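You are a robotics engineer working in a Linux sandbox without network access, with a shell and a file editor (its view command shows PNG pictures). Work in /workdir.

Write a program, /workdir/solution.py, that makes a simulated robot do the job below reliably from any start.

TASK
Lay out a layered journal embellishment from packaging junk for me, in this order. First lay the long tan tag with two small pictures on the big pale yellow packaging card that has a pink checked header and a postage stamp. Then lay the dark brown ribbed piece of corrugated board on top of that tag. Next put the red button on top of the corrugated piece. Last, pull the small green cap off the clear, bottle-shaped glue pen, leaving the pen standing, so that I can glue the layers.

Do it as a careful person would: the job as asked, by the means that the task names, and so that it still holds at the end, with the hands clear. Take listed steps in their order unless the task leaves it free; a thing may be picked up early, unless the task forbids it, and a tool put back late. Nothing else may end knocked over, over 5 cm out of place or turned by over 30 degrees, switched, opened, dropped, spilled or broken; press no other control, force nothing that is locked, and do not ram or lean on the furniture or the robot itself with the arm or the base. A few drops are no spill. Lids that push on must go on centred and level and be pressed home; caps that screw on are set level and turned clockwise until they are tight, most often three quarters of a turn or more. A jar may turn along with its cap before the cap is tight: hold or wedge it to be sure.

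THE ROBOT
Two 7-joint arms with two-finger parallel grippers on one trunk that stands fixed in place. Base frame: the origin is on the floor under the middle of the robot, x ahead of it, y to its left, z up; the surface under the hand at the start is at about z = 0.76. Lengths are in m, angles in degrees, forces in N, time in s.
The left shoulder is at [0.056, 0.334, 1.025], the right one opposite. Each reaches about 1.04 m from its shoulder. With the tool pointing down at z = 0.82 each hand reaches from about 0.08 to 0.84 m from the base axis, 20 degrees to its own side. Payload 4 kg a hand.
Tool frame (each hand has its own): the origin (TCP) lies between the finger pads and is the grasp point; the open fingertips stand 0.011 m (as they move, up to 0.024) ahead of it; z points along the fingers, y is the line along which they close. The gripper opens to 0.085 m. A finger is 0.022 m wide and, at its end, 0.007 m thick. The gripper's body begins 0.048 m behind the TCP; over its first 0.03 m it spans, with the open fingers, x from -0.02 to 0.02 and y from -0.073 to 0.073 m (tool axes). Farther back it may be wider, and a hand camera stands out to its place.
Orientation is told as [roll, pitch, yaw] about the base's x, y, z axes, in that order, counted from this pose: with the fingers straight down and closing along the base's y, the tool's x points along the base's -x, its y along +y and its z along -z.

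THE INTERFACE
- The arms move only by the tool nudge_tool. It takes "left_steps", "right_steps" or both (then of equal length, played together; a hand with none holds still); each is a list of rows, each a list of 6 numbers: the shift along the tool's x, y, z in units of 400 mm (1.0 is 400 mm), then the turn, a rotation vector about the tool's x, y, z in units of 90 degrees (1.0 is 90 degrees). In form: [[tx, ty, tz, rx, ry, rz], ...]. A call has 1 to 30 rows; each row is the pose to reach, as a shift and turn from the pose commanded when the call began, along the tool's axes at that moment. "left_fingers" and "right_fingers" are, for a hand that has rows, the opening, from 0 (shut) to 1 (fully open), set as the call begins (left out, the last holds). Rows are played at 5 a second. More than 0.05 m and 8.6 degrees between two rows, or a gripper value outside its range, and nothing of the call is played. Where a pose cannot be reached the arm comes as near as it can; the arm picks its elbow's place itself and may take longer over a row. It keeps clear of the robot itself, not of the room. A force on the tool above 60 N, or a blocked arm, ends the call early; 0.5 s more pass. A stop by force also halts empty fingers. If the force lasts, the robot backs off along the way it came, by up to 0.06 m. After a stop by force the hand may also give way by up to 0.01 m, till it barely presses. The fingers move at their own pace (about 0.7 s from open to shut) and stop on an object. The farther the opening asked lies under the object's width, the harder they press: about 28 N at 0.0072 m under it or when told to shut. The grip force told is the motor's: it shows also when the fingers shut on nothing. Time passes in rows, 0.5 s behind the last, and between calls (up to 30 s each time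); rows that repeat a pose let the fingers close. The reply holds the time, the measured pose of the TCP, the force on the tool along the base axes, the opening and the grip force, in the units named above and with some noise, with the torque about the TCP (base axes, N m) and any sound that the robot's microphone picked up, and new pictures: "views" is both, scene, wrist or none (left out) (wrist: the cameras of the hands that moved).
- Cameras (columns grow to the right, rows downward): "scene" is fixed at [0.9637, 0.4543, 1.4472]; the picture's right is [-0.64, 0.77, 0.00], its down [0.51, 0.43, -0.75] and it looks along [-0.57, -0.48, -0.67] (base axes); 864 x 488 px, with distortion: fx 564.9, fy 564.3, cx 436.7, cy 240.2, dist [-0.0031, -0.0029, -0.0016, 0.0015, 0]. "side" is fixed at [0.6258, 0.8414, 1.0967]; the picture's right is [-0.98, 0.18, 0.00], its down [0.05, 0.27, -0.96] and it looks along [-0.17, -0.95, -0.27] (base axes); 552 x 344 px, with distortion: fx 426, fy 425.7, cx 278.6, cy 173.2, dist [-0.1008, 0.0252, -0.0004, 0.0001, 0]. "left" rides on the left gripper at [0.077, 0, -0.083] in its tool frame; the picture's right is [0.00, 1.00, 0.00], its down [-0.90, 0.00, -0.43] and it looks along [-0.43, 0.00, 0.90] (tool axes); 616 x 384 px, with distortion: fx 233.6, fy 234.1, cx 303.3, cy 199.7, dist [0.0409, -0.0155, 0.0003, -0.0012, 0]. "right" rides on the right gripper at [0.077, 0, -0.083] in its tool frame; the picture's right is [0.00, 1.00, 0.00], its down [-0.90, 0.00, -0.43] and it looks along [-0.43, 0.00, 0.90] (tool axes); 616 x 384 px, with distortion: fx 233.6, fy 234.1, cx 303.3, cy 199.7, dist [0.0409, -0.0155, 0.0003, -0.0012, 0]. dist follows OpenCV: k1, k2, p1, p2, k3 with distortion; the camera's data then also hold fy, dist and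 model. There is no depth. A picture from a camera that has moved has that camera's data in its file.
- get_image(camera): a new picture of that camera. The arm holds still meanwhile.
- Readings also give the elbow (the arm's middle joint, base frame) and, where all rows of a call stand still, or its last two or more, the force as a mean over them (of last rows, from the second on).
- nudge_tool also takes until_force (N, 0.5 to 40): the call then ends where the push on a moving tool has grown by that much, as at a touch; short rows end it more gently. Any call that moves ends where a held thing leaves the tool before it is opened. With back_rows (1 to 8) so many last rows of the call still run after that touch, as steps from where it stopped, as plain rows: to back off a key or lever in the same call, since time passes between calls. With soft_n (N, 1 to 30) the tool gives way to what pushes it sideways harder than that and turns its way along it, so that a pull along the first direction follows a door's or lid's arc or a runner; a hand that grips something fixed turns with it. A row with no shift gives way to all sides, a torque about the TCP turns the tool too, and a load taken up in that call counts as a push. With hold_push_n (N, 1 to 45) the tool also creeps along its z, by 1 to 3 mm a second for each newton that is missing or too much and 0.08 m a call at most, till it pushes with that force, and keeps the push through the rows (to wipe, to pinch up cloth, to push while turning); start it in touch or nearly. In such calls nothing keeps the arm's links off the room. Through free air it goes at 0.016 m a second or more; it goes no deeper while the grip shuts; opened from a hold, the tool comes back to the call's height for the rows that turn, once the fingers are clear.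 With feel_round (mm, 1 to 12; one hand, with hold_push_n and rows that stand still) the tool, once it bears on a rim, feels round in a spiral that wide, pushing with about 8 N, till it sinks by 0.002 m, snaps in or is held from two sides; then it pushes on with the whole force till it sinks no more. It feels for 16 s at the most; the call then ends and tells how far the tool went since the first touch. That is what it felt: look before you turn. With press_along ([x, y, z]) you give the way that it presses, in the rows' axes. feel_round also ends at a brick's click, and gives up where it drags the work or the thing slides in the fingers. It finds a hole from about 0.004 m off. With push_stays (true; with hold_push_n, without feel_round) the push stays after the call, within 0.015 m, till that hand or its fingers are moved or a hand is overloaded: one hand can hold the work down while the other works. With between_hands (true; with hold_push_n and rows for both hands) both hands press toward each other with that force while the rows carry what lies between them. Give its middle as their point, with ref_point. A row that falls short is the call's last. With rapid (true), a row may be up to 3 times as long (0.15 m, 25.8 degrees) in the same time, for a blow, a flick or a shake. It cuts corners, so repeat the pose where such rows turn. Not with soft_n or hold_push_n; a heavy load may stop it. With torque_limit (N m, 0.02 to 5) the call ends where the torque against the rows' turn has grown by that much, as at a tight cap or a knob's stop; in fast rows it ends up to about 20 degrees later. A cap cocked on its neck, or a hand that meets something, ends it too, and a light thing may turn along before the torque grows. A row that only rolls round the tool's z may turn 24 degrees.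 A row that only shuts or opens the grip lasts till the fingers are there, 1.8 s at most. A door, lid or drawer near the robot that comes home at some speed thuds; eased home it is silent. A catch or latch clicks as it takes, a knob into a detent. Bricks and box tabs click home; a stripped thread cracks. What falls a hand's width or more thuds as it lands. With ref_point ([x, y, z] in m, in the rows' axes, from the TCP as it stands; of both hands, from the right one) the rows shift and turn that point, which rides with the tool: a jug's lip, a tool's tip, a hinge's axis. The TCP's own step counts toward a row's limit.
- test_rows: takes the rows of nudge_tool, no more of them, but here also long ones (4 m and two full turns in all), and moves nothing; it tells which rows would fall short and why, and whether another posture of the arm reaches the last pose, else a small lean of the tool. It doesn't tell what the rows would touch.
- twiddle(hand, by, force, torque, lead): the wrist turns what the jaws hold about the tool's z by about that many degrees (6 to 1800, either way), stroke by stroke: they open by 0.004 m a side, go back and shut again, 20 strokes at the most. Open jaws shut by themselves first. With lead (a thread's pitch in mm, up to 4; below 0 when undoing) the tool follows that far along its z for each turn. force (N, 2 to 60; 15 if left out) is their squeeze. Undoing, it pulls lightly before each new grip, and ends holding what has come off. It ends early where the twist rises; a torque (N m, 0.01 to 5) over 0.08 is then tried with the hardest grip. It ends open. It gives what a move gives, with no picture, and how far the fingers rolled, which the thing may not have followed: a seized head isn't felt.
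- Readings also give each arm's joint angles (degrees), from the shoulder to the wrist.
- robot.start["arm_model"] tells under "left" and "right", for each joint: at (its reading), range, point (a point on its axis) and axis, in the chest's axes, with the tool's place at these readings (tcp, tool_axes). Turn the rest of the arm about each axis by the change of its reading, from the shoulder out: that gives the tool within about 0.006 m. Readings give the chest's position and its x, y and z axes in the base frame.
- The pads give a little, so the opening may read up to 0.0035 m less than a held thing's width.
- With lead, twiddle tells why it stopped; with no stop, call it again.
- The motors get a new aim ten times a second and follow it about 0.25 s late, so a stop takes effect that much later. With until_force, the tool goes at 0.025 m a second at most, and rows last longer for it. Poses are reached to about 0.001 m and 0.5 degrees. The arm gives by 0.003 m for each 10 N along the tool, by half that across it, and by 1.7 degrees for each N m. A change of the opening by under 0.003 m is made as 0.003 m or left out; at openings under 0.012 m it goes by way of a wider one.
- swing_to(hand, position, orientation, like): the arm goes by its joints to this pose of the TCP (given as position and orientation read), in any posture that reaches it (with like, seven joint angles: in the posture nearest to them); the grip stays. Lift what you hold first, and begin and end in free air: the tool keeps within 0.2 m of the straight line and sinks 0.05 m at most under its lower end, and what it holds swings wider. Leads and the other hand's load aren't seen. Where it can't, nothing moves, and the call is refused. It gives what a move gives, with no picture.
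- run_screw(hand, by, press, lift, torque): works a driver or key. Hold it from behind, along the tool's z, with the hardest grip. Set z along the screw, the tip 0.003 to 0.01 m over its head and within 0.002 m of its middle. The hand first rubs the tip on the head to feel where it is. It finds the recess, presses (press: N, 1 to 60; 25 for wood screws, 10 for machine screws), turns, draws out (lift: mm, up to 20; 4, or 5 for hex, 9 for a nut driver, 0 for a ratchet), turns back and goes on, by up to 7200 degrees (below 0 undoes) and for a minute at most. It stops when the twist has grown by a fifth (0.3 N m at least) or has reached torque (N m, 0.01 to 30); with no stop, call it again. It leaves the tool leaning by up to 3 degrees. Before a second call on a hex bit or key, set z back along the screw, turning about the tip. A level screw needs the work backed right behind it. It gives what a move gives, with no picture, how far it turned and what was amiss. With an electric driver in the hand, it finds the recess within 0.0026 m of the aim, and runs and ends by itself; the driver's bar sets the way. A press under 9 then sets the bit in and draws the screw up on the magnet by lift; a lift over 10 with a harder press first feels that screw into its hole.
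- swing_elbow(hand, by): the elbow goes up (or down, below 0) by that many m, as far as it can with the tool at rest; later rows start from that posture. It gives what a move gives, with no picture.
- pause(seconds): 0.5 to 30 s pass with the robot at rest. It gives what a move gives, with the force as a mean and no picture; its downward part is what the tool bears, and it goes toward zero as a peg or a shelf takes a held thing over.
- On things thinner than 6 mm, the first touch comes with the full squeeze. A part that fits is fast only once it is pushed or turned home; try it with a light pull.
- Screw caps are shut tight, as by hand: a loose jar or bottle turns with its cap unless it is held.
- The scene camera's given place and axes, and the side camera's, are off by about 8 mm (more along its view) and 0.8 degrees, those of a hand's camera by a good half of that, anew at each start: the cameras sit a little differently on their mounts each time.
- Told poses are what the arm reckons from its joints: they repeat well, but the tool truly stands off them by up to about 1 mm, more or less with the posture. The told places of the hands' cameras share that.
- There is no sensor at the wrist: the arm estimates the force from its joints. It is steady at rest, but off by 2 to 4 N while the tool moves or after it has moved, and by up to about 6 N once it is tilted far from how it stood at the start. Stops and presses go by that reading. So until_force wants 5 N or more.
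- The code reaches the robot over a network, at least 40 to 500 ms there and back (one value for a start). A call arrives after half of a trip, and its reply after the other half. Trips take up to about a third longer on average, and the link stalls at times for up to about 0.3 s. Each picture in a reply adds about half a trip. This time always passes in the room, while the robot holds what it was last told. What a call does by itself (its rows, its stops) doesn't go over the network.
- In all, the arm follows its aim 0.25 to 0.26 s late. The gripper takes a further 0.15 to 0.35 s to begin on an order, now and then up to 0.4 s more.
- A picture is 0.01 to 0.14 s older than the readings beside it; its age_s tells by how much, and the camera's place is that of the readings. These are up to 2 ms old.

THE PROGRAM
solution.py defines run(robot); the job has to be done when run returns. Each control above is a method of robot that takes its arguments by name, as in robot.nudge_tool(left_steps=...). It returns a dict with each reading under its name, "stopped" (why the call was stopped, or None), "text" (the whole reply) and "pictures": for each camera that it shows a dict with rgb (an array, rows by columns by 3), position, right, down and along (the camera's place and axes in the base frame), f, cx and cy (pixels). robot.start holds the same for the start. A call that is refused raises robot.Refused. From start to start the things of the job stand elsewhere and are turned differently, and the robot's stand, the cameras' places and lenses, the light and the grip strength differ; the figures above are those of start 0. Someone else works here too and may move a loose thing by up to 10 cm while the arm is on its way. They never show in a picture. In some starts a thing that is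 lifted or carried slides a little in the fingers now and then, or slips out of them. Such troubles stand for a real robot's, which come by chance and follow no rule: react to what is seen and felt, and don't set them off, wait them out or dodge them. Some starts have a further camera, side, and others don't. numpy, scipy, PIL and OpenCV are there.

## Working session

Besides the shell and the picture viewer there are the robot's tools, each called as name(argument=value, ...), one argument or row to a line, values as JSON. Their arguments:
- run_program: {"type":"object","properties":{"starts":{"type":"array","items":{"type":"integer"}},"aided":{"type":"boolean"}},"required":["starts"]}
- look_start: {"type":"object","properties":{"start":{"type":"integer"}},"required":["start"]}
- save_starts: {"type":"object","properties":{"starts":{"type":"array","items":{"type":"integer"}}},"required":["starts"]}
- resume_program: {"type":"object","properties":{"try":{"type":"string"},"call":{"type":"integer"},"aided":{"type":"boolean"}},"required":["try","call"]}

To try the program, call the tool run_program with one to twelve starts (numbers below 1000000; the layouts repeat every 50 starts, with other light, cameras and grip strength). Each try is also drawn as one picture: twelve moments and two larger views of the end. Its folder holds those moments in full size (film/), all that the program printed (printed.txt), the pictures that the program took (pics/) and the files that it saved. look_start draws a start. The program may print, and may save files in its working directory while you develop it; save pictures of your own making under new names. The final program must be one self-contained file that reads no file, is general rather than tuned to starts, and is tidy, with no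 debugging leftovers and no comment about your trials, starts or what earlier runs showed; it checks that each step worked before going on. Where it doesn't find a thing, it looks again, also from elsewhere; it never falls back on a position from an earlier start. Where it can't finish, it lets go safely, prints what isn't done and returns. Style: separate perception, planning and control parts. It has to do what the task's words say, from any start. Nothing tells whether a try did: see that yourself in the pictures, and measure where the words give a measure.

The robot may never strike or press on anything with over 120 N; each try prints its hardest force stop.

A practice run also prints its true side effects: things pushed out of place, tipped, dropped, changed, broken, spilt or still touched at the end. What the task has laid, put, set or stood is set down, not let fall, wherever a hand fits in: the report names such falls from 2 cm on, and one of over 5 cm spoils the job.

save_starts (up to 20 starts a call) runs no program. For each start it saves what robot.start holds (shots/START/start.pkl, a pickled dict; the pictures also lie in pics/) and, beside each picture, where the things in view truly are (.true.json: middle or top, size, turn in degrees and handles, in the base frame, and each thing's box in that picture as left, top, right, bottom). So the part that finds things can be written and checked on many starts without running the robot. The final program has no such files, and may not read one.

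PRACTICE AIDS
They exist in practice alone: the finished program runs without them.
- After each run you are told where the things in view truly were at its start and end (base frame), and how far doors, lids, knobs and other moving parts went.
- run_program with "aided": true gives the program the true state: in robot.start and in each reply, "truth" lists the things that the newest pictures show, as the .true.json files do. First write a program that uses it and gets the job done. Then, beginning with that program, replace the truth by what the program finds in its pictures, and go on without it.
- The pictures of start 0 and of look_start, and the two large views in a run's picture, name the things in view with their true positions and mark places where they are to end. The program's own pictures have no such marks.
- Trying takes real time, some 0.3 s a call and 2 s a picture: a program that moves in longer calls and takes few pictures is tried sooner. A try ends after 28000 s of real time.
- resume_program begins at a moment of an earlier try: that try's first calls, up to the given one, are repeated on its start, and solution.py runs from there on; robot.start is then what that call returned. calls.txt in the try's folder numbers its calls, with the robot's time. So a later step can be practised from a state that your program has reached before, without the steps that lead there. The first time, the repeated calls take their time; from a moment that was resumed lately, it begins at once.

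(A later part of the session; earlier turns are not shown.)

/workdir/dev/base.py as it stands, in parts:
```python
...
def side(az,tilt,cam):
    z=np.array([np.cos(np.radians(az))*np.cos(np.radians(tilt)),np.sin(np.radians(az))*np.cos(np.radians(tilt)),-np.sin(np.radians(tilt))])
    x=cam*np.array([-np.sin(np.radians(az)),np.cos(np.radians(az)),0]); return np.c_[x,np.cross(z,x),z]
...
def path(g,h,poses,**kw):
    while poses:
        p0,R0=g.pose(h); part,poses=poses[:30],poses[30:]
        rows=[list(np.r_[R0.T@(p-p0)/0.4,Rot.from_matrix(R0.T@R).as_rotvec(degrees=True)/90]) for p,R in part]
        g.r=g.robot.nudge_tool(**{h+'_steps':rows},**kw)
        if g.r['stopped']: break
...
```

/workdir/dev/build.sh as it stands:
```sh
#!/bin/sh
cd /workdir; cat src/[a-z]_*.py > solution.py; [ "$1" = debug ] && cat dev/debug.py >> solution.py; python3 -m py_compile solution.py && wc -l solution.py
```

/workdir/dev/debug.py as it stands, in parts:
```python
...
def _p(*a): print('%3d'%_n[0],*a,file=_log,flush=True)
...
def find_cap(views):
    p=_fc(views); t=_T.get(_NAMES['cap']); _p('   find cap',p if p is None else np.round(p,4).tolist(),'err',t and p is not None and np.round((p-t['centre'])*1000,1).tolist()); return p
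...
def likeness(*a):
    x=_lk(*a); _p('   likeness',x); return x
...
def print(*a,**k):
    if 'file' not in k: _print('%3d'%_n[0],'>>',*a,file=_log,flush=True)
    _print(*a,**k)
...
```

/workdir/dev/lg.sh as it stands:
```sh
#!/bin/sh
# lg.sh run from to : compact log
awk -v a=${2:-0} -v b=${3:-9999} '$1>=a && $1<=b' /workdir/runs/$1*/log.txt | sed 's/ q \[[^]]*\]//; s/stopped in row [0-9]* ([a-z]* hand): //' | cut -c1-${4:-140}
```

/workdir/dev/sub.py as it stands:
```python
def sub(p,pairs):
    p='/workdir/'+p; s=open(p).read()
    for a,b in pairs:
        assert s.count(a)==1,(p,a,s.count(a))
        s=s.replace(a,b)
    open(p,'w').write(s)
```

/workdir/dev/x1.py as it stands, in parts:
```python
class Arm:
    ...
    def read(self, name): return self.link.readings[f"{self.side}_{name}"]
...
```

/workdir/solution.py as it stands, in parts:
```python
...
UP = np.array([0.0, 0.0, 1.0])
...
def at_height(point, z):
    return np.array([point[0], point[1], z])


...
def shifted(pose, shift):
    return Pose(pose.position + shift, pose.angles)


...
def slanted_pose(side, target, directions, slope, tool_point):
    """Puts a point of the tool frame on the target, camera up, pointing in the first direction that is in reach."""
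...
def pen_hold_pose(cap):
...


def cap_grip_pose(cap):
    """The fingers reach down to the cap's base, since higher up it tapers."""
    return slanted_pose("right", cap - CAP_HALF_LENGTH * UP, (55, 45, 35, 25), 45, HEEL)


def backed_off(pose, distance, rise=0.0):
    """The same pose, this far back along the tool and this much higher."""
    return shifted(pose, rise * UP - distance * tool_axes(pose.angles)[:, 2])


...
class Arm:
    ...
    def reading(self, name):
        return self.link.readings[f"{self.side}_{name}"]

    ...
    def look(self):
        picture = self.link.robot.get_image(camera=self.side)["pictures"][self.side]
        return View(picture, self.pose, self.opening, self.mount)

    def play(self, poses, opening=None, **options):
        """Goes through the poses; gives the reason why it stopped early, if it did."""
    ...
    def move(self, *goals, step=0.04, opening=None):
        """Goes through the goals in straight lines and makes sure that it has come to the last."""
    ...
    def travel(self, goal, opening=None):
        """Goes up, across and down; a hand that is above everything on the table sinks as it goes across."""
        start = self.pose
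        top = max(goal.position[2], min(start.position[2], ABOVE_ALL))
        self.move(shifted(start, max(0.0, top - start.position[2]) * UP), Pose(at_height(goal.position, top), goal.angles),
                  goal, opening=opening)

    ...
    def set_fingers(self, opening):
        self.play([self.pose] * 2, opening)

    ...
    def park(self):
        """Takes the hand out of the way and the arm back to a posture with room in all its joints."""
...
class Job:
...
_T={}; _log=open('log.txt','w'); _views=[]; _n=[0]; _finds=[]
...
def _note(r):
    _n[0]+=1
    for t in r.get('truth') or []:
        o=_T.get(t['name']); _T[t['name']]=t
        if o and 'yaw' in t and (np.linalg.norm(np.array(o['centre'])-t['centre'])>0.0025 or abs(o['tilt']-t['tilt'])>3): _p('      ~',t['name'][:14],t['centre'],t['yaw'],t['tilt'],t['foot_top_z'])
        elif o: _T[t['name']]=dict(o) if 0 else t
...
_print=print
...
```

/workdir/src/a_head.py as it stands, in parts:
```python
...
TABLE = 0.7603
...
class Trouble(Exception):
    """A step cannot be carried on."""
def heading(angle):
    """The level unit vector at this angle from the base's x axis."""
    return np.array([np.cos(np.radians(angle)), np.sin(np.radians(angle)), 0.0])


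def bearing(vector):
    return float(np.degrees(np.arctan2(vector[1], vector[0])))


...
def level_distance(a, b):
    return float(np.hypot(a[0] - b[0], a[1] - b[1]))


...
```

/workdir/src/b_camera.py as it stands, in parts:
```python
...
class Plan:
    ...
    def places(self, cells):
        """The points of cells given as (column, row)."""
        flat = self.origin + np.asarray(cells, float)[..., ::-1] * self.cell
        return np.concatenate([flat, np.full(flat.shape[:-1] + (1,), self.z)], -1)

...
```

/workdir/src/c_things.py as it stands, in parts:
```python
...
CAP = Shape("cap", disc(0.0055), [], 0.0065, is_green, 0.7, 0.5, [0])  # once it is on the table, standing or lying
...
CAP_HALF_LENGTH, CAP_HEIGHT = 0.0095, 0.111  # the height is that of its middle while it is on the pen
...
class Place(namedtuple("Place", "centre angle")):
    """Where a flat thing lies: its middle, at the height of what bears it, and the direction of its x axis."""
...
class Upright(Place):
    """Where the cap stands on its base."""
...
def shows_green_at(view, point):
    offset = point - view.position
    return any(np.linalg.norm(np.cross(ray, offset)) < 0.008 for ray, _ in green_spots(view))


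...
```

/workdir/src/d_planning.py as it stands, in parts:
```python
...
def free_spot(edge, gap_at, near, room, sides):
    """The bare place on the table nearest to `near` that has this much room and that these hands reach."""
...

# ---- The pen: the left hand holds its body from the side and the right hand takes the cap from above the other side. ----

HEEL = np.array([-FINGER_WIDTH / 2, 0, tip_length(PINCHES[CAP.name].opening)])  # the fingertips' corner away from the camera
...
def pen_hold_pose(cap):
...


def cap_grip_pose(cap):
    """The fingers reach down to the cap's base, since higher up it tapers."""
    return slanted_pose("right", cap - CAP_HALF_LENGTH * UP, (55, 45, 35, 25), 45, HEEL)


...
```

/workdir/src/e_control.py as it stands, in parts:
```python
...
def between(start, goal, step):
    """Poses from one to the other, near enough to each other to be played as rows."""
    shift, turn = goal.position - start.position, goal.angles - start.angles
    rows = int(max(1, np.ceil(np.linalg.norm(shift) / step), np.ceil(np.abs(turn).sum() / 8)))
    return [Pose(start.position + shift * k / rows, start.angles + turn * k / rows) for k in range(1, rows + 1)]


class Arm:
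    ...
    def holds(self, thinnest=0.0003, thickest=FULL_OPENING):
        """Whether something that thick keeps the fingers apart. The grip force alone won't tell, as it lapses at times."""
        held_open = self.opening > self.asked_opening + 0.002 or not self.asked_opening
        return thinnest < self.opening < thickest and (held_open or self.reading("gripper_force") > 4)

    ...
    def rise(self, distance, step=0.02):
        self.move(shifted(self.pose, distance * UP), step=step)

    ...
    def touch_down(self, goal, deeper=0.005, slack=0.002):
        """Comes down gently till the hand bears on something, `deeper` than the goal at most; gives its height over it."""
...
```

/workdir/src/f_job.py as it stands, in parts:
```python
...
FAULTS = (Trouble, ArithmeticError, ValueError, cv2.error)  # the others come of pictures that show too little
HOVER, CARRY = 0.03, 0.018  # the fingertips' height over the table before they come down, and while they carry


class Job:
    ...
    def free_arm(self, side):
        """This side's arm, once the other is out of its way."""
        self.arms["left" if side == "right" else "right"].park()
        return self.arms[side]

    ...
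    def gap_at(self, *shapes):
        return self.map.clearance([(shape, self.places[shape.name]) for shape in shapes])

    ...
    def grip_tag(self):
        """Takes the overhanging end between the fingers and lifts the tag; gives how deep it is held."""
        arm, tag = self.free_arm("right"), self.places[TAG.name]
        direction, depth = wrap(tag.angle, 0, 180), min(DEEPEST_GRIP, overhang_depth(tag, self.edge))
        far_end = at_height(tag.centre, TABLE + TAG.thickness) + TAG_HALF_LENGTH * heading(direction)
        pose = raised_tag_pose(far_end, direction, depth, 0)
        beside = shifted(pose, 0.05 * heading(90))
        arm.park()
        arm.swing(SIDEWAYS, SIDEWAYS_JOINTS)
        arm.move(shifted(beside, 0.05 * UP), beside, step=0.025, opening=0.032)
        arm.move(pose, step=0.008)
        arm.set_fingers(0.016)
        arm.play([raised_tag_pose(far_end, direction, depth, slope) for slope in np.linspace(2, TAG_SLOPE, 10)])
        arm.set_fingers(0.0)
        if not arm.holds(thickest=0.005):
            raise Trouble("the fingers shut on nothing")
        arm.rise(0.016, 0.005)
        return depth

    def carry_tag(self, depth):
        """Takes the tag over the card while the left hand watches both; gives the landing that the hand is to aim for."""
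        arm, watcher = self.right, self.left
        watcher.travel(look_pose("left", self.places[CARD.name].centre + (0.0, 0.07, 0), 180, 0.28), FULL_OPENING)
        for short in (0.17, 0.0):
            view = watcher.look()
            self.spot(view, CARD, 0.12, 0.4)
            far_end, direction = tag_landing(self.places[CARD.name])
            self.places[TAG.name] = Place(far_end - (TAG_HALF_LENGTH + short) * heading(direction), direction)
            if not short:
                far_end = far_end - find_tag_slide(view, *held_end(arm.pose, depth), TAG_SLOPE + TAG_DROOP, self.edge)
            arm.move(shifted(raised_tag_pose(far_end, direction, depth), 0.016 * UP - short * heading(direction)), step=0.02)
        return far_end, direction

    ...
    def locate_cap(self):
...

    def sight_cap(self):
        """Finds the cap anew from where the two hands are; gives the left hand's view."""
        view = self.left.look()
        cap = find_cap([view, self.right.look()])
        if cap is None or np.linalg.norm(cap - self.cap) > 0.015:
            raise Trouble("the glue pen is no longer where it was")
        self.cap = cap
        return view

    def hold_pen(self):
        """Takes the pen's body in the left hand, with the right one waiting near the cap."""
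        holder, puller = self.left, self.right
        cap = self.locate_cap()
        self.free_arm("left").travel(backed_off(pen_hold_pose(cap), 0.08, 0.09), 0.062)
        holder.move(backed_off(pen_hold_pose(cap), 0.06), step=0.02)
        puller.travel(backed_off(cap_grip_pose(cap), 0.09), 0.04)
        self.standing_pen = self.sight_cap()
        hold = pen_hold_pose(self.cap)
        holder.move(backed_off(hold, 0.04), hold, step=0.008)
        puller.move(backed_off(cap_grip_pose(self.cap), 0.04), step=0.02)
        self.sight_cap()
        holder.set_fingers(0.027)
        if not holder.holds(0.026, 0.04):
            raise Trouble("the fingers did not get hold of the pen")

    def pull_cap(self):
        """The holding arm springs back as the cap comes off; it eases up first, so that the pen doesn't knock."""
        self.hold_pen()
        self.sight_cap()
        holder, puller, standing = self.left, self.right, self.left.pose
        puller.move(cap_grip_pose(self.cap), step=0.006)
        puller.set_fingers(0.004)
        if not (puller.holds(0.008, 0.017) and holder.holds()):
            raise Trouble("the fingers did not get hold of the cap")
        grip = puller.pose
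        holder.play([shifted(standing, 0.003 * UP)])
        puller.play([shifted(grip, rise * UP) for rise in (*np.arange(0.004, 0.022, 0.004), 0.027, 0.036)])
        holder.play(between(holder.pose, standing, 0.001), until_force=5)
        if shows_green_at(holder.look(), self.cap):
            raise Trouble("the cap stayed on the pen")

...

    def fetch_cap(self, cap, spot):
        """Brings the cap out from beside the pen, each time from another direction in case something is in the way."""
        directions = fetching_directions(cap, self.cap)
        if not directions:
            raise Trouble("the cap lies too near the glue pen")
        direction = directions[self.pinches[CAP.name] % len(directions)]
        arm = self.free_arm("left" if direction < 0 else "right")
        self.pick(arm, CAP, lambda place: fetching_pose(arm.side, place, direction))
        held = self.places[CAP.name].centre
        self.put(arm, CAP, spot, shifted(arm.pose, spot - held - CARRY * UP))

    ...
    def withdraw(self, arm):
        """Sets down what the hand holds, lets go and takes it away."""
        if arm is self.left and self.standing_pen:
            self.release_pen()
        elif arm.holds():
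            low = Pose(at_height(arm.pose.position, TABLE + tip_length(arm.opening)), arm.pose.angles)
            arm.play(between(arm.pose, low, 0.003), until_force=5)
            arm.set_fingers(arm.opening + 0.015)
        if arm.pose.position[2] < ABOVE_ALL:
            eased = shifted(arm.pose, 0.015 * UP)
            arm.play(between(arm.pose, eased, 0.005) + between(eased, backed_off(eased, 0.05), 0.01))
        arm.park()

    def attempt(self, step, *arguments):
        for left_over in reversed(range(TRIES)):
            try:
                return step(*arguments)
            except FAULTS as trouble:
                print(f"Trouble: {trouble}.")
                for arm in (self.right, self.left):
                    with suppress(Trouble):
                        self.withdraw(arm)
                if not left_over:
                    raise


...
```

```bash
cd /workdir; dev/lg.sh 038_start7 134 139 130; dev/build.sh debug; cat > dev/e16.py <<'E'
def run(robot):
    _note(robot.start); _n[0]=0
    job=Job(robot); cap=np.array([0.8345,0.0297,0.8713]); job.left.yaw_guide=120; job.right.yaw_guide=-125
    h,p=job.left,job.right
    p.move(backed_off(p.pose,0.06))
    base=pen_hold_pose(cap)
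    def st(tag):
        r=job.link.readings; t=_T['glue pen']
        _print(tag,'z %.4f F %s w %.4f g %.1f'%(r['left_position'][2],r['left_wrist_force'],r['left_grip_width'],r['left_gripper_force']),t['centre'],t['yaw'],t['tilt'])
    for dz in (-0.03,-0.02,-0.01,0,0.01,0.018,0.024,0.03):
        h.move(shifted(base,dz*UP),step=0.006); h.set_fingers(0.015); h.play([h.pose]*2,views='wrist'); st('dz %.3f'%dz); h.set_fingers(0.055)
    h.move(base,step=0.006); h.set_fingers(0.015)
    for k in range(9):
        h.play([shifted(h.pose,-0.003*(k+1)*UP)]*3,views='wrist'); st('press %d'%k)
E
cat dev/e16.py >> solution.py
```

```text
134    find cap [0.8354, 0.0313, 0.8713] err [0.4, 0.3, 0.3]
135 t287 move<hold_pen<pull_cap l [0.833, 0.0368, 0.8243] [-1, 70, 120] Fz 0.8 w 0.0623 0.0 
136 t288 move<hold_pen<pull_cap r [0.8145, 0.001, 0.9144] [0, 45, -125] Fz 0.9 w 0.0403 0.0 
138    find cap [0.8352, 0.0313, 0.8713] err [0.2, 0.3, 0.3]
139 t291 set_fingers<hold_pen<pull_cap l [0.8324, 0.0357, 0.8241] [-1, 70, 120] Fz 1.1 w 0.0335 21.8 
1585 solution.py
```

resume_program(
  try="038_start7",
  call=138,
  aided=true,
)

```text
start 7: the program ran to its end; ended at 346 s after 44 calls; force stops 0; side effects: glue pen was pushed out of place; aged card is still touched; kraft tag is still touched; glue pen is still touched; picture: runs/039_start7/film.png
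truly, at the start (base frame, m): finished kraft tag middle [0.532, -0.2, 0.761], turned 56.0 degrees; cream hang card with a checked header middle [0.777, 0.145, 0.762], turned -85.0 degrees; piece of inked corrugated board middle [0.558, -0.068, 0.761], turned -62.0 degrees; red button middle [0.611, 0.058, 0.761], turned 123.0 degrees; glue pen middle [0.836, 0.032, 0.818], turned -116.0 degrees; blue button middle [0.565, 0.27, 0.761], turned -90.0 degrees; strip of white gauze middle [0.695, -0.28, 0.761], its own corners [[0.673, -0.21, 0.761], [0.681, -0.355, 0.76], [0.717, -0.353, 0.76], [0.707, -0.207, 0.762]], 96% lying open; blue side tab of the game carton middle [0.767, 0.269, 0.772], turned to -0.0 degrees (shut -5.0, open 150.0); barcode flap of the game carton middle [0.739, 0.352, 0.772], turned to -0.0 degrees (shut -5.0, open 150.0); cap of the glue pen middle [0.835, 0.031, 0.871], turned -116.0 degrees; plain white card middle [0.803, 0.157, 0.76], turned -97.0 degrees; short white slip of paper middle [0.65, -0.45, 0.76], its own corners [[0.641, -0.439, 0.76], [0.657, -0.461, 0.76], [0.662, -0.458, 0.76], [0.662, -0.458, 0.76]], 100% lying open; stapler arm middle [0.78, -0.028, 0.774], turned to -0.0 degrees (shut 0.0, open 7.0); windmill postage stamp middle [0.853, 0.177, 0.763], turned -86.0 degrees; staple magazine middle [0.777, -0.05, 0.774], turned to -0.0 degrees (shut 0.0, open 4.0); strip of peeled liner middle [0.8, -0.18, 0.76], turned -90.0 degrees
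truly, at the end (base frame, m): finished kraft tag middle [0.772, 0.14, 0.762], turned -173.0 degrees; cream hang card with a checked header middle [0.788, 0.141, 0.762], turned -84.0 degrees; piece of inked corrugated board middle [0.778, 0.146, 0.764], turned -70.0 degrees; red button middle [0.777, 0.142, 0.767], turned 158.0 degrees; glue pen middle [0.849, 0.022, 0.819], turned -68.0 degrees; aged tan card middle [0.848, 0.031, 0.761], turned -136.0 degrees; strip of tape backing middle [0.871, 0.019, 0.761], its own corners [[0.862, 0.031, 0.762], [0.872, 0.005, 0.761], [0.88, 0.006, 0.761], [0.868, 0.034, 0.761]], 100% lying open; thin torn strip middle [0.899, 0.048, 0.76], its own corners [[0.886, 0.067, 0.76], [0.903, 0.024, 0.76], [0.906, 0.025, 0.76], [0.903, 0.05, 0.76]], 100% lying open; brown kraft card middle [0.815, -0.041, 0.76], turned -57.0 degrees; scrap of clear film middle [0.924, 0.033, 0.761], its own corners [[0.908, 0.051, 0.761], [0.916, 0.01, 0.761], [0.945, 0.018, 0.761], [0.927, 0.053, 0.761]], 100% lying open; angular white scrap middle [0.918, -0.004, 0.76], turned -71.0 degrees; stapler arm middle [0.785, -0.03, 0.774], turned to -0.0 degrees (shut 0.0, open 7.0); cap of the glue pen middle [0.848, 0.02, 0.872], turned -68.0 degrees; small postmarked scrap middle [0.921, -0.032, 0.762], turned -76.0 degrees; staple magazine middle [0.782, -0.052, 0.774], turned to -0.0 degrees (shut 0.0, open 4.0); scrap stamped in pink middle [0.938, -0.037, 0.762], turned -72.0 degrees
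truly, parts that move: blue side tab of the game carton turns from -5 (shut) to 150 (open) degrees: -0 at the start, -0.1 to -0 on the way, -0.1 at the end; barcode flap of the game carton turns from -5 (shut) to 150 (open) degrees: -0 at the start, -0.2 to -0 on the way, -0.2 at the end; stapler arm turns from 0 (shut) to 7 (open) degrees: -0 at the start, -0 to -0 on the way, -0 at the end; staple magazine turns from 0 (shut) to 4 (open) degrees: -0 at the start, -0 to -0 on the way, -0 at the end; punch lever turns from 0 (shut) to 22 (open) degrees: -0 at the start, -0 to -0 on the way, -0 at the end
dz -0.030 z 0.7945 F [-2.2, 0.5, 3.1] w 0.0310 g 22.6 [0.833, 0.03, 0.818] -116.0 4
dz -0.020 z 0.8041 F [-1.2, 0.0, 0.9] w 0.0331 g 22.7 [0.834, 0.03, 0.818] -116.0 2
dz -0.010 z 0.8142 F [1.2, -0.2, 0.6] w 0.0335 g 22.0 [0.834, 0.03, 0.818] -116.0 2
dz 0.000 z 0.8242 F [-0.6, -1.0, -0.7] w 0.0335 g 22.9 [0.834, 0.03, 0.818] -116.0 2
dz 0.010 z 0.8347 F [-2.5, 2.0, 0.3] w 0.0320 g 22.8 [0.834, 0.03, 0.818] -116.0 2
dz 0.018 z 0.8420 F [-0.7, 1.4, 0.3] w 0.0313 g 22.4 [0.835, 0.03, 0.818] -115.0 1
dz 0.024 z 0.8483 F [-0.4, -1.5, -0.1] w 0.0299 g 22.4 [0.835, 0.03, 0.818] -115.0 1
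dz 0.030 z 0.8543 F [-2.0, -0.1, -0.9] w 0.0288 g 23.3 [0.835, 0.03, 0.818] -115.0 1
press 0 z 0.8235 F [-3.4, 0.2, 5.1] w 0.0335 g 22.8 [0.834, 0.029, 0.818] -115.0 2
press 1 z 0.8235 F [-5.7, -0.3, 9.9] w 0.0335 g 22.8 [0.835, 0.028, 0.818] -115.0 2
press 2 z 0.8156 F [-3.5, -2.3, 10.6] w 0.0310 g 22.8 [0.836, 0.029, 0.818] -94.0 1
press 3 z 0.8086 F [-2.9, -1.1, 16.6] w 0.0292 g 23.1 [0.835, 0.029, 0.818] -80.0 1
press 4 z 0.7838 F [-1.4, -1.7, 8.7] w 0.0241 g 22.3 [0.835, 0.029, 0.818] -75.0 1
press 5 z 0.7801 F [-6.4, 0.0, 23.3] w 0.0227 g 19.5 [0.837, 0.028, 0.818] -69.0 1
press 6 z 0.7805 F [-4.4, 0.8, 3.7] w 0.0223 g 19.9 [0.841, 0.026, 0.819] -68.0 1
press 7 z 0.7798 F [-9.0, 1.2, 25.4] w 0.0223 g 19.8 [0.844, 0.024, 0.818] -68.0 2
press 8 z 0.7806 F [-5.0, 0.7, 5.1] w 0.0223 g 19.4 [0.849, 0.022, 0.819] -68.0 2
```

```bash
cd /workdir; dev/build.sh debug; cat > dev/e16.py <<'E'
def run(robot):
    _note(robot.start); _n[0]=0
    job=Job(robot); job.left.yaw_guide=120; job.right.yaw_guide=-125
    L,R=job.left,job.right
    R.move(backed_off(R.pose,0.08)); R.park()
    def where(h):
        h.look(); return at_height(_T['glue pen']['centre'],0.8713)+np.array([-0.0005,-0.0005,0])
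    def test(h,direction,dz,slope=20):
        cap=where(h)
        pose=slanted_pose(h.side,cap+(dz-0.049)*UP,[direction],slope,0.005*UP)
        h.move(backed_off(pose,0.04),step=0.02); h.move(pose,step=0.008); h.set_fingers(0.015); h.look()
        y0=_T['glue pen']['yaw']; z0=h.pose.position[2]; f0=h.reading('wrist_force')[2]; w0=h.opening; out=[]
        for k in range(18):
            h.play([shifted(h.pose,-0.0015*UP)]*3)
            out.append('%.0f'%(h.reading('wrist_force')[2]-f0)+('/%.0f'%((z0-h.pose.position[2])*1000)))
            if z0-h.pose.position[2]>0.003: break
        h.look(); g=h.reading('gripper_force')
        _print(h.side,direction,dz,'w %.4f>%.4f g %.0f yaw %.0f>%.0f'%(w0,h.opening,g,y0,_T['glue pen']['yaw']),' '.join(out[3:]))
        h.play([shifted(h.pose,0.0012*k*UP)]); h.set_fingers(0.06); h.move(backed_off(h.pose,0.045),step=0.01)
    L.move(backed_off(L.pose,0.045),step=0.01)
    for d,dz in ((-60,0.02),(-40,0.02),(-60,0.012),(-40,0.012),(-30,0.0)): test(L,d,dz)
    L.move(backed_off(L.pose,0.05,0.08)); L.park()
    cap=at_height(_T['glue pen']['centre'],0.8713); d=_T['glue pen']['yaw']+180
    R.travel(backed_off(slanted_pose('right',cap-0.03*UP,[min(d,68)],20,0.005*UP),0.08,0.09),0.062)
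    for dz in (0.02,0.012,0): test(R,min(d,68),dz)
E
cat dev/e16.py >> solution.py
```

```text
1585 solution.py
```

resume_program(
  try="038_start7",
  call=138,
  aided=true,
)

```text
start 7: the program ran to its end; ended at 495 s after 173 calls; force stops 0; side effects: glue pen was pushed out of place; picture: runs/040_start7/film.png
truly, at the start (base frame, m): finished kraft tag middle [0.532, -0.2, 0.761], turned 56.0 degrees; cream hang card with a checked header middle [0.777, 0.145, 0.762], turned -85.0 degrees; piece of inked corrugated board middle [0.558, -0.068, 0.761], turned -62.0 degrees; red button middle [0.611, 0.058, 0.761], turned 123.0 degrees; glue pen middle [0.836, 0.032, 0.818], turned -116.0 degrees; blue button middle [0.565, 0.27, 0.761], turned -90.0 degrees; strip of white gauze middle [0.695, -0.28, 0.761], its own corners [[0.673, -0.21, 0.761], [0.681, -0.355, 0.76], [0.717, -0.353, 0.76], [0.707, -0.207, 0.762]], 96% lying open; blue side tab of the game carton middle [0.767, 0.269, 0.772], turned to -0.0 degrees (shut -5.0, open 150.0); barcode flap of the game carton middle [0.739, 0.352, 0.772], turned to -0.0 degrees (shut -5.0, open 150.0); cap of the glue pen middle [0.835, 0.031, 0.871], turned -116.0 degrees; plain white card middle [0.803, 0.157, 0.76], turned -97.0 degrees; short white slip of paper middle [0.65, -0.45, 0.76], its own corners [[0.641, -0.439, 0.76], [0.657, -0.461, 0.76], [0.662, -0.458, 0.76], [0.662, -0.458, 0.76]], 100% lying open; stapler arm middle [0.78, -0.028, 0.774], turned to -0.0 degrees (shut 0.0, open 7.0); windmill postage stamp middle [0.853, 0.177, 0.763], turned -86.0 degrees; staple magazine middle [0.777, -0.05, 0.774], turned to -0.0 degrees (shut 0.0, open 4.0); strip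 of peeled liner middle [0.8, -0.18, 0.76], turned -90.0 degrees
truly, at the end (base frame, m): finished kraft tag middle [0.762, 0.146, 0.762], turned -174.0 degrees; cream hang card with a checked header middle [0.78, 0.146, 0.762], turned -85.0 degrees; piece of inked corrugated board middle [0.768, 0.152, 0.764], turned -71.0 degrees; red button middle [0.767, 0.149, 0.767], turned 157.0 degrees; glue pen middle [0.832, 0.031, 0.818], turned -74.0 degrees; cap of the glue pen middle [0.831, 0.03, 0.871], turned -74.0 degrees; stapler arm middle [0.78, -0.028, 0.774], turned to -0.0 degrees (shut 0.0, open 7.0); brown kraft card middle [0.81, -0.039, 0.76], turned -56.0 degrees; staple magazine middle [0.777, -0.05, 0.774], turned to -0.0 degrees (shut 0.0, open 4.0); rose-gold stapler middle [0.779, -0.061, 0.774], turned 13.0 degrees; aged tan card middle [0.84, 0.035, 0.761], turned -136.0 degrees; strip of tape backing middle [0.864, 0.023, 0.763], its own corners [[0.855, 0.035, 0.764], [0.864, 0.008, 0.765], [0.872, 0.01, 0.763], [0.861, 0.038, 0.762]], 100% lying open; angular white scrap middle [0.914, -0.002, 0.76], turned -72.0 degrees; thin torn strip middle [0.893, 0.051, 0.76], its own corners [[0.88, 0.07, 0.76], [0.897, 0.027, 0.76], [0.9, 0.027, 0.76], [0.898, 0.053, 0.76]], 100% lying open; small postmarked scrap middle [0.921, -0.032, 0.761], turned -76.0 degrees; scrap of clear film middle [0.918, 0.036, 0.761], its own corners [[0.902, 0.054, 0.761], [0.911, 0.013, 0.761], [0.94, 0.021, 0.761], [0.921, 0.056, 0.761]], 100% lying open
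truly, parts that move: blue side tab of the game carton turns from -5 (shut) to 150 (open) degrees: -0 at the start, -0.8 to -0 on the way, -0.8 at the end; barcode flap of the game carton turns from -5 (shut) to 150 (open) degrees: -0 at the start, -1.7 to -0 on the way, -1.7 at the end; stapler arm turns from 0 (shut) to 7 (open) degrees: -0 at the start, -0 to -0 on the way, -0 at the end; staple magazine turns from 0 (shut) to 4 (open) degrees: -0 at the start, -0 to -0 on the way, -0 at the end; narrow dust flap of the white box turns from 155 (shut) to 0 (open) degrees: -0 at the start, -0 to -0 on the way, -0 at the end
left -60 0.02 w 0.0310>0.0310 g 23 yaw -116>-109 6/1 7/1 9/1 9/1 12/1 12/1 14/1 15/2 16/2 14/5
left -40 0.02 w 0.0320>0.0317 g 22 yaw -109>-101 7/0 8/0 10/0 10/0 12/0 12/0 14/1 14/3
left -60 0.012 w 0.0299>0.0288 g 22 yaw -100>-82 6/0 7/0 9/0 11/0 11/0 12/0 14/1 15/2 13/5
left -40 0.012 w 0.0299>0.0284 g 23 yaw -80>-62 5/0 7/0 8/0 10/0 11/0 13/0 13/1 14/1 13/5
left -30 0.0 w 0.0310>0.0295 g 23 yaw -61>-50 6/-0 7/-0 7/1 8/1 10/2 10/2 11/2 11/3
right 68 0.02 w 0.0317>0.0317 g 23 yaw -50>-56 5/0 6/0 8/0 9/0 10/1 11/1 12/1 14/2 14/3 16/4
right 68 0.012 w 0.0320>0.0324 g 23 yaw -57>-60 7/0 9/0 9/0 10/0 12/0 13/0 14/0 13/2 13/3 15/4
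right 68 0 w 0.0331>0.0328 g 23 yaw -60>-66 6/0 7/1 8/1 9/1 12/2 10/4
```

```bash
cd /workdir; dev/build.sh debug; cat > dev/e17.py <<'E'
TW=0
def run(robot):
    _note(robot.start); _n[0]=0
    job=Job(robot); job.left.yaw_guide=120; job.right.yaw_guide=-125
    h,p=job.left,job.right; cap=np.array([0.8352,0.0313,0.8713])
    h.move(shifted(pen_hold_pose(cap),0.019*UP),step=0.006); h.set_fingers(0.015); h.look()
    cap=at_height(_T['cap of the glue pen']['centre'],0.8713)
    p.move(cap_grip_pose(cap),step=0.006,opening=0.03); p.set_fingers(0.0)
    def st(tag):
        r=job.link.readings; t=_T['glue pen']; c=_T['cap of the glue pen']
        _print(tag,'L %.4f %.1f w%.4f R %.4f %.1f w%.4f g%.0f'%(r['left_position'][2],r['left_wrist_force'][2],r['left_grip_width'],r['right_position'][2],r['right_wrist_force'][2],r['right_grip_width'],r['right_gripper_force']),t['foot_top_z'][0],t['yaw'],c['foot_top_z'][0],c['yaw'])
    st('start')
    for k in range(12):
        p.play([shifted(p.pose,0.0015*UP)]*3,views='wrist'); st(k)
E
cat dev/e17.py >> solution.py
```

```text
1585 solution.py
```

resume_program(
  try="038_start7",
  call=138,
  aided=true,
)

```text
start 7: the program ran to its end; ended at 310 s after 17 calls; force stops 0; side effects: glue pen is still touched; glue pen/cap is still touched; picture: runs/041_start7/film.png
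truly, at the start (base frame, m): finished kraft tag middle [0.532, -0.2, 0.761], turned 56.0 degrees; cream hang card with a checked header middle [0.777, 0.145, 0.762], turned -85.0 degrees; piece of inked corrugated board middle [0.558, -0.068, 0.761], turned -62.0 degrees; red button middle [0.611, 0.058, 0.761], turned 123.0 degrees; glue pen middle [0.836, 0.032, 0.818], turned -116.0 degrees; blue button middle [0.565, 0.27, 0.761], turned -90.0 degrees; strip of white gauze middle [0.695, -0.28, 0.761], its own corners [[0.673, -0.21, 0.761], [0.681, -0.355, 0.76], [0.717, -0.353, 0.76], [0.707, -0.207, 0.762]], 96% lying open; blue side tab of the game carton middle [0.767, 0.269, 0.772], turned to -0.0 degrees (shut -5.0, open 150.0); barcode flap of the game carton middle [0.739, 0.352, 0.772], turned to -0.0 degrees (shut -5.0, open 150.0); cap of the glue pen middle [0.835, 0.031, 0.871], turned -116.0 degrees; plain white card middle [0.803, 0.157, 0.76], turned -97.0 degrees; short white slip of paper middle [0.65, -0.45, 0.76], its own corners [[0.641, -0.439, 0.76], [0.657, -0.461, 0.76], [0.662, -0.458, 0.76], [0.662, -0.458, 0.76]], 100% lying open; stapler arm middle [0.78, -0.028, 0.774], turned to -0.0 degrees (shut 0.0, open 7.0); windmill postage stamp middle [0.853, 0.177, 0.763], turned -86.0 degrees; staple magazine middle [0.777, -0.05, 0.774], turned to -0.0 degrees (shut 0.0, open 4.0); strip of peeled liner middle [0.8, -0.18, 0.76], turned -90.0 degrees
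truly, at the end (base frame, m): finished kraft tag middle [0.759, 0.145, 0.762], turned -174.0 degrees; cream hang card with a checked header middle [0.777, 0.145, 0.762], turned -85.0 degrees; piece of inked corrugated board middle [0.765, 0.151, 0.764], turned -71.0 degrees; red button middle [0.764, 0.147, 0.767], turned 157.0 degrees; glue pen middle [0.835, 0.03, 0.819], turned -115.0 degrees; cap of the glue pen middle [0.834, 0.028, 0.89], turned -115.0 degrees; aged tan card middle [0.839, 0.035, 0.761], turned -135.0 degrees; strip of tape backing middle [0.862, 0.023, 0.762], its own corners [[0.853, 0.035, 0.763], [0.863, 0.008, 0.762], [0.871, 0.01, 0.762], [0.859, 0.038, 0.763]], 100% lying open; thin torn strip middle [0.892, 0.051, 0.761], its own corners [[0.879, 0.07, 0.761], [0.896, 0.027, 0.761], [0.899, 0.027, 0.761], [0.897, 0.053, 0.761]], 100% lying open; stapler arm middle [0.78, -0.028, 0.774], turned to -0.0 degrees (shut 0.0, open 7.0); brown kraft card middle [0.81, -0.039, 0.76], turned -56.0 degrees; scrap of clear film middle [0.917, 0.035, 0.761], its own corners [[0.901, 0.053, 0.761], [0.91, 0.013, 0.761], [0.939, 0.02, 0.761], [0.92, 0.056, 0.761]], 100% lying open; staple magazine middle [0.777, -0.05, 0.774], turned to -0.0 degrees (shut 0.0, open 4.0); angular white scrap middle [0.913, -0.002, 0.761], turned -71.0 degrees; rose-gold stapler middle [0.779, -0.061, 0.774], turned 13.0 degrees; small postmarked scrap middle [0.921, -0.032, 0.762], turned -76.0 degrees
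truly, parts that move: blue side tab of the game carton turns from -5 (shut) to 150 (open) degrees: -0 at the start, -0 to -0 on the way, -0 at the end; barcode flap of the game carton turns from -5 (shut) to 150 (open) degrees: -0 at the start, -0 to -0 on the way, -0 at the end; stapler arm turns from 0 (shut) to 7 (open) degrees: -0 at the start, -0 to -0 on the way, -0 at the end; staple magazine turns from 0 (shut) to 4 (open) degrees: -0 at the start, -0 to -0 on the way, -0 at the end
start L 0.8427 1.1 w0.0310 R 0.8865 0.9 w0.0130 g23 0.761 -116.0 0.862 -116.0
0 L 0.8431 1.7 w0.0310 R 0.8870 -0.4 w0.0130 g23 0.761 -116.0 0.862 -116.0
1 L 0.8445 3.4 w0.0310 R 0.8884 -2.6 w0.0130 g23 0.762 -116.0 0.863 -116.0
2 L 0.8455 4.3 w0.0310 R 0.8897 -3.5 w0.0130 g23 0.764 -116.0 0.864 -116.0
3 L 0.8470 5.3 w0.0310 R 0.8912 -5.1 w0.0130 g23 0.765 -116.0 0.866 -116.0
4 L 0.8482 6.2 w0.0310 R 0.8922 -5.9 w0.0130 g23 0.766 -116.0 0.867 -115.0
5 L 0.8426 4.4 w0.0310 R 0.8964 -1.0 w0.0130 g23 0.761 -115.0 0.871 -115.0
6 L 0.8426 3.7 w0.0310 R 0.8979 0.0 w0.0130 g23 0.761 -115.0 0.872 -115.0
7 L 0.8427 3.6 w0.0310 R 0.8988 -0.7 w0.0130 g22 0.761 -115.0 0.873 -115.0
8 L 0.8427 3.6 w0.0310 R 0.9004 -0.6 w0.0130 g22 0.761 -115.0 0.875 -115.0
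9 L 0.8427 3.6 w0.0310 R 0.9025 0.3 w0.0130 g23 0.761 -115.0 0.877 -115.0
10 L 0.8427 3.6 w0.0310 R 0.9034 0.5 w0.0130 g23 0.761 -115.0 0.878 -115.0
11 L 0.8427 3.6 w0.0310 R 0.9059 0.4 w0.0130 g23 0.761 -115.0 0.88 -115.0
```

```bash
cd /workdir; python3 - <<'E'
import sys,re; sys.path.insert(0,'dev')
from sub import sub
sub('src/d_planning.py',[
("# ---- The pen: the left hand holds its body from the side and the right hand takes the cap from above the other side. ----",
 "# ---- The pen: the right hand holds its body from one side and the left hand takes the cap from above the other. ----"),
('''    return slanted_pose("left", cap - 0.049 * UP, (-60, -50, -40, -30), 20, 0.005 * UP)''',
'''    """The fingers take the flatter sides above the belly, where a pull neither turns the pen nor draws it out."""
    return slanted_pose("right", cap - 0.03 * UP, (64, 55, 45, 35), 20, 0.005 * UP)'''),
('''slanted_pose("right", cap - CAP_HALF_LENGTH * UP, (55, 45, 35, 25), 45, HEEL)''','''slanted_pose("left", cap - CAP_HALF_LENGTH * UP, (-55, -45, -35), 45, HEEL)'''),
])
s=open('src/f_job.py').read()
a=s.index('    def sight_cap(self):'); b=s.index('    def fetch_cap(self')
s=s[:a]+'''    def sight_cap(self):
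        """Finds the cap anew from where the two hands are; gives the right hand's view."""
        view = self.right.look()
        cap = find_cap([view, self.left.look()])
        if cap is None or level_distance(cap, self.cap) > 0.015:
            raise Trouble("the glue pen is no longer where it was")
        self.cap = cap
        return view

    def hold_pen(self):
        """Takes the pen's body in the right hand, with the left one waiting near the cap."""
        holder, puller = self.right, self.left
        cap = self.locate_cap()
        self.free_arm("right").travel(backed_off(pen_hold_pose(cap), 0.08, 0.07), 0.062)
        holder.move(backed_off(pen_hold_pose(cap), 0.06), step=0.02)
        puller.travel(backed_off(cap_grip_pose(cap), 0.09), 0.032)
        self.standing_pen = self.sight_cap()
        hold = pen_hold_pose(self.cap)
        holder.move(backed_off(hold, 0.04), hold, step=0.008)
        puller.move(backed_off(cap_grip_pose(self.cap), 0.04), step=0.02)
        self.sight_cap()
        holder.set_fingers(0.012)
        if not holder.holds(0.02, 0.04):
            raise Trouble("the fingers did not get hold of the pen")

    def hands_are_joined(self):
        """Moves the left hand a little across the right one's fingers, and tells whether that one is drawn along."""
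        before = self.right.pose
        self.left.play([shifted(self.left.pose, 0.006 * heading(before.angles[2] - 90))] * 2)
        return np.linalg.norm(self.right.pose.position - before.position) > 0.0007

    def pull_cap(self):
        """The holding arm springs back as the cap comes off; it eases up first, so that the pen doesn't knock."""
        holder, puller = self.right, self.left
        self.hold_pen()
        self.sight_cap()
        puller.move(cap_grip_pose(self.cap), step=0.006)
        puller.set_fingers(0.0)
        if not (puller.holds(0.008, 0.017) and holder.holds()):
            raise Trouble("the fingers did not get hold of the cap")
        grip = puller.pose
        holder.play([shifted(holder.pose, 0.003 * UP)])
        puller.play(between(grip, shifted(grip, 0.025 * UP), 0.0013))
        if self.hands_are_joined() or not holder.holds():  # the pen has come up with its cap
            puller.play(between(puller.pose, grip, 0.002))
            puller.set_fingers(0.032)
        holder.play(between(holder.pose, shifted(holder.pose, -0.019 * UP), 0.001), until_force=5)
        if shows_green_at(holder.look(), self.cap):
            raise Trouble("the cap stayed on the pen")

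    def release_pen(self):
        holder, before, self.standing_pen = self.right, self.standing_pen, None
        holder.set_fingers(0.062)
        holder.move(backed_off(holder.pose, 0.04), step=0.008)
        holder.move(before.hand, step=0.02)
        if likeness(before, holder.look(), self.cap - 0.085 * UP, self.cap - 0.015 * UP) < 0.5:
            print("The glue pen may not be standing as it did.")

    # ---- The cap ----

    def lower_cap(self):
        """Takes the cap that was pulled off over the holding hand, and stands it on the nearest bare place."""
        arm = self.left
        spot = free_spot(self.edge, self.gap_at(), self.cap, 0.04, ["left"])
        rest = shifted(cap_grip_pose(self.cap), spot + CAP_HALF_LENGTH * UP - self.cap)
        self.places[CAP.name] = Place(at_height((spot + self.cap) / 2, TABLE), 0.0)
        if not arm.holds():
            raise Trouble("the cap slipped out")
        raised = shifted(arm.pose, 0.012 * UP)
        arm.move(raised, shifted(raised, 0.11 * heading(bearing(spot - self.cap))), shifted(rest, 0.03 * UP), step=0.025)
        self.places[CAP.name] = Upright(spot, 0.0)
        arm.touch_down(rest, slack=0.004)
        arm.set_fingers(0.03)
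        arm.move(backed_off(arm.pose, 0.04, 0.03), step=0.01)

'''+s[b:]
open('src/f_job.py','w').write(s)
sub('src/f_job.py',[
("if arm is self.left and self.standing_pen:","if arm is self.right and self.standing_pen:"),
("for arm in (self.right, self.left):\n                    with","for arm in (self.left, self.right) if self.standing_pen else (self.right, self.left):\n                    with"),
("HOVER, CARRY = 0.03, 0.018  # the fingertips' height over the table before they come down, and while they carry",
 "HOVER, CARRY = 0.03, 0.018  # the fingertips' height over the table before they come down, and while they carry\nTAG_CARRY = 0.022  # the height of the tag's lower end, which sinks if it slides in the fingers"),
("arm.rise(0.016, 0.005)","arm.rise(TAG_CARRY, 0.005)"),
("for short in (0.17, 0.0):","for short in (0.185, 0.0):"),
("depth), 0.016 * UP - short","depth), TAG_CARRY * UP - short"),
])
E
cat > dev/pen.sh <<'E'
#!/bin/sh
# pen.sh NNN : the numbers of the cap pull
for d in /workdir/runs/$1_*; do python3 - $d <<'P'
import sys,re
L=open(sys.argv[1]+'/log.txt').read().split('\n')
out=[]
for i,l in enumerate(L):
    m=re.search(r'(\w+)<(hold_pen|pull_cap|attempt)<\S+ ([rl]) \[.*?, .*?, (.*?)\].*Fz (\S+) w (\S+) (\S+)',l)
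    if m and (m[1] in('set_fingers','pull_cap')) and (m[2]!='attempt' or m[1]=='pull_cap'): out.append('%s z%s F%s w%s g%s |'%(m[3],m[4][2:],m[5],m[6][3:],m[7].split('.')[0]))
    if 'joined' in l and '<' not in l: out.append(l.split('joined')[1]+' |')
pen=[l for l in L if '~ glue pen' in l]
print(sys.argv[1].split('/')[-1],' '.join(out),'pen',pen[-1].split(']')[1].split()[0] if pen else '-')
P
done
E
cat >> dev/debug.py <<'E'
_hj=Job.hands_are_joined
def _j(self):
    b=self.right.pose.position; x=_hj(self); _p('   joined %.1f'%(1000*np.linalg.norm(self.right.pose.position-b))); return x
Job.hands_are_joined=_j
E
dev/build.sh debug
```

```text
1601 solution.py
```

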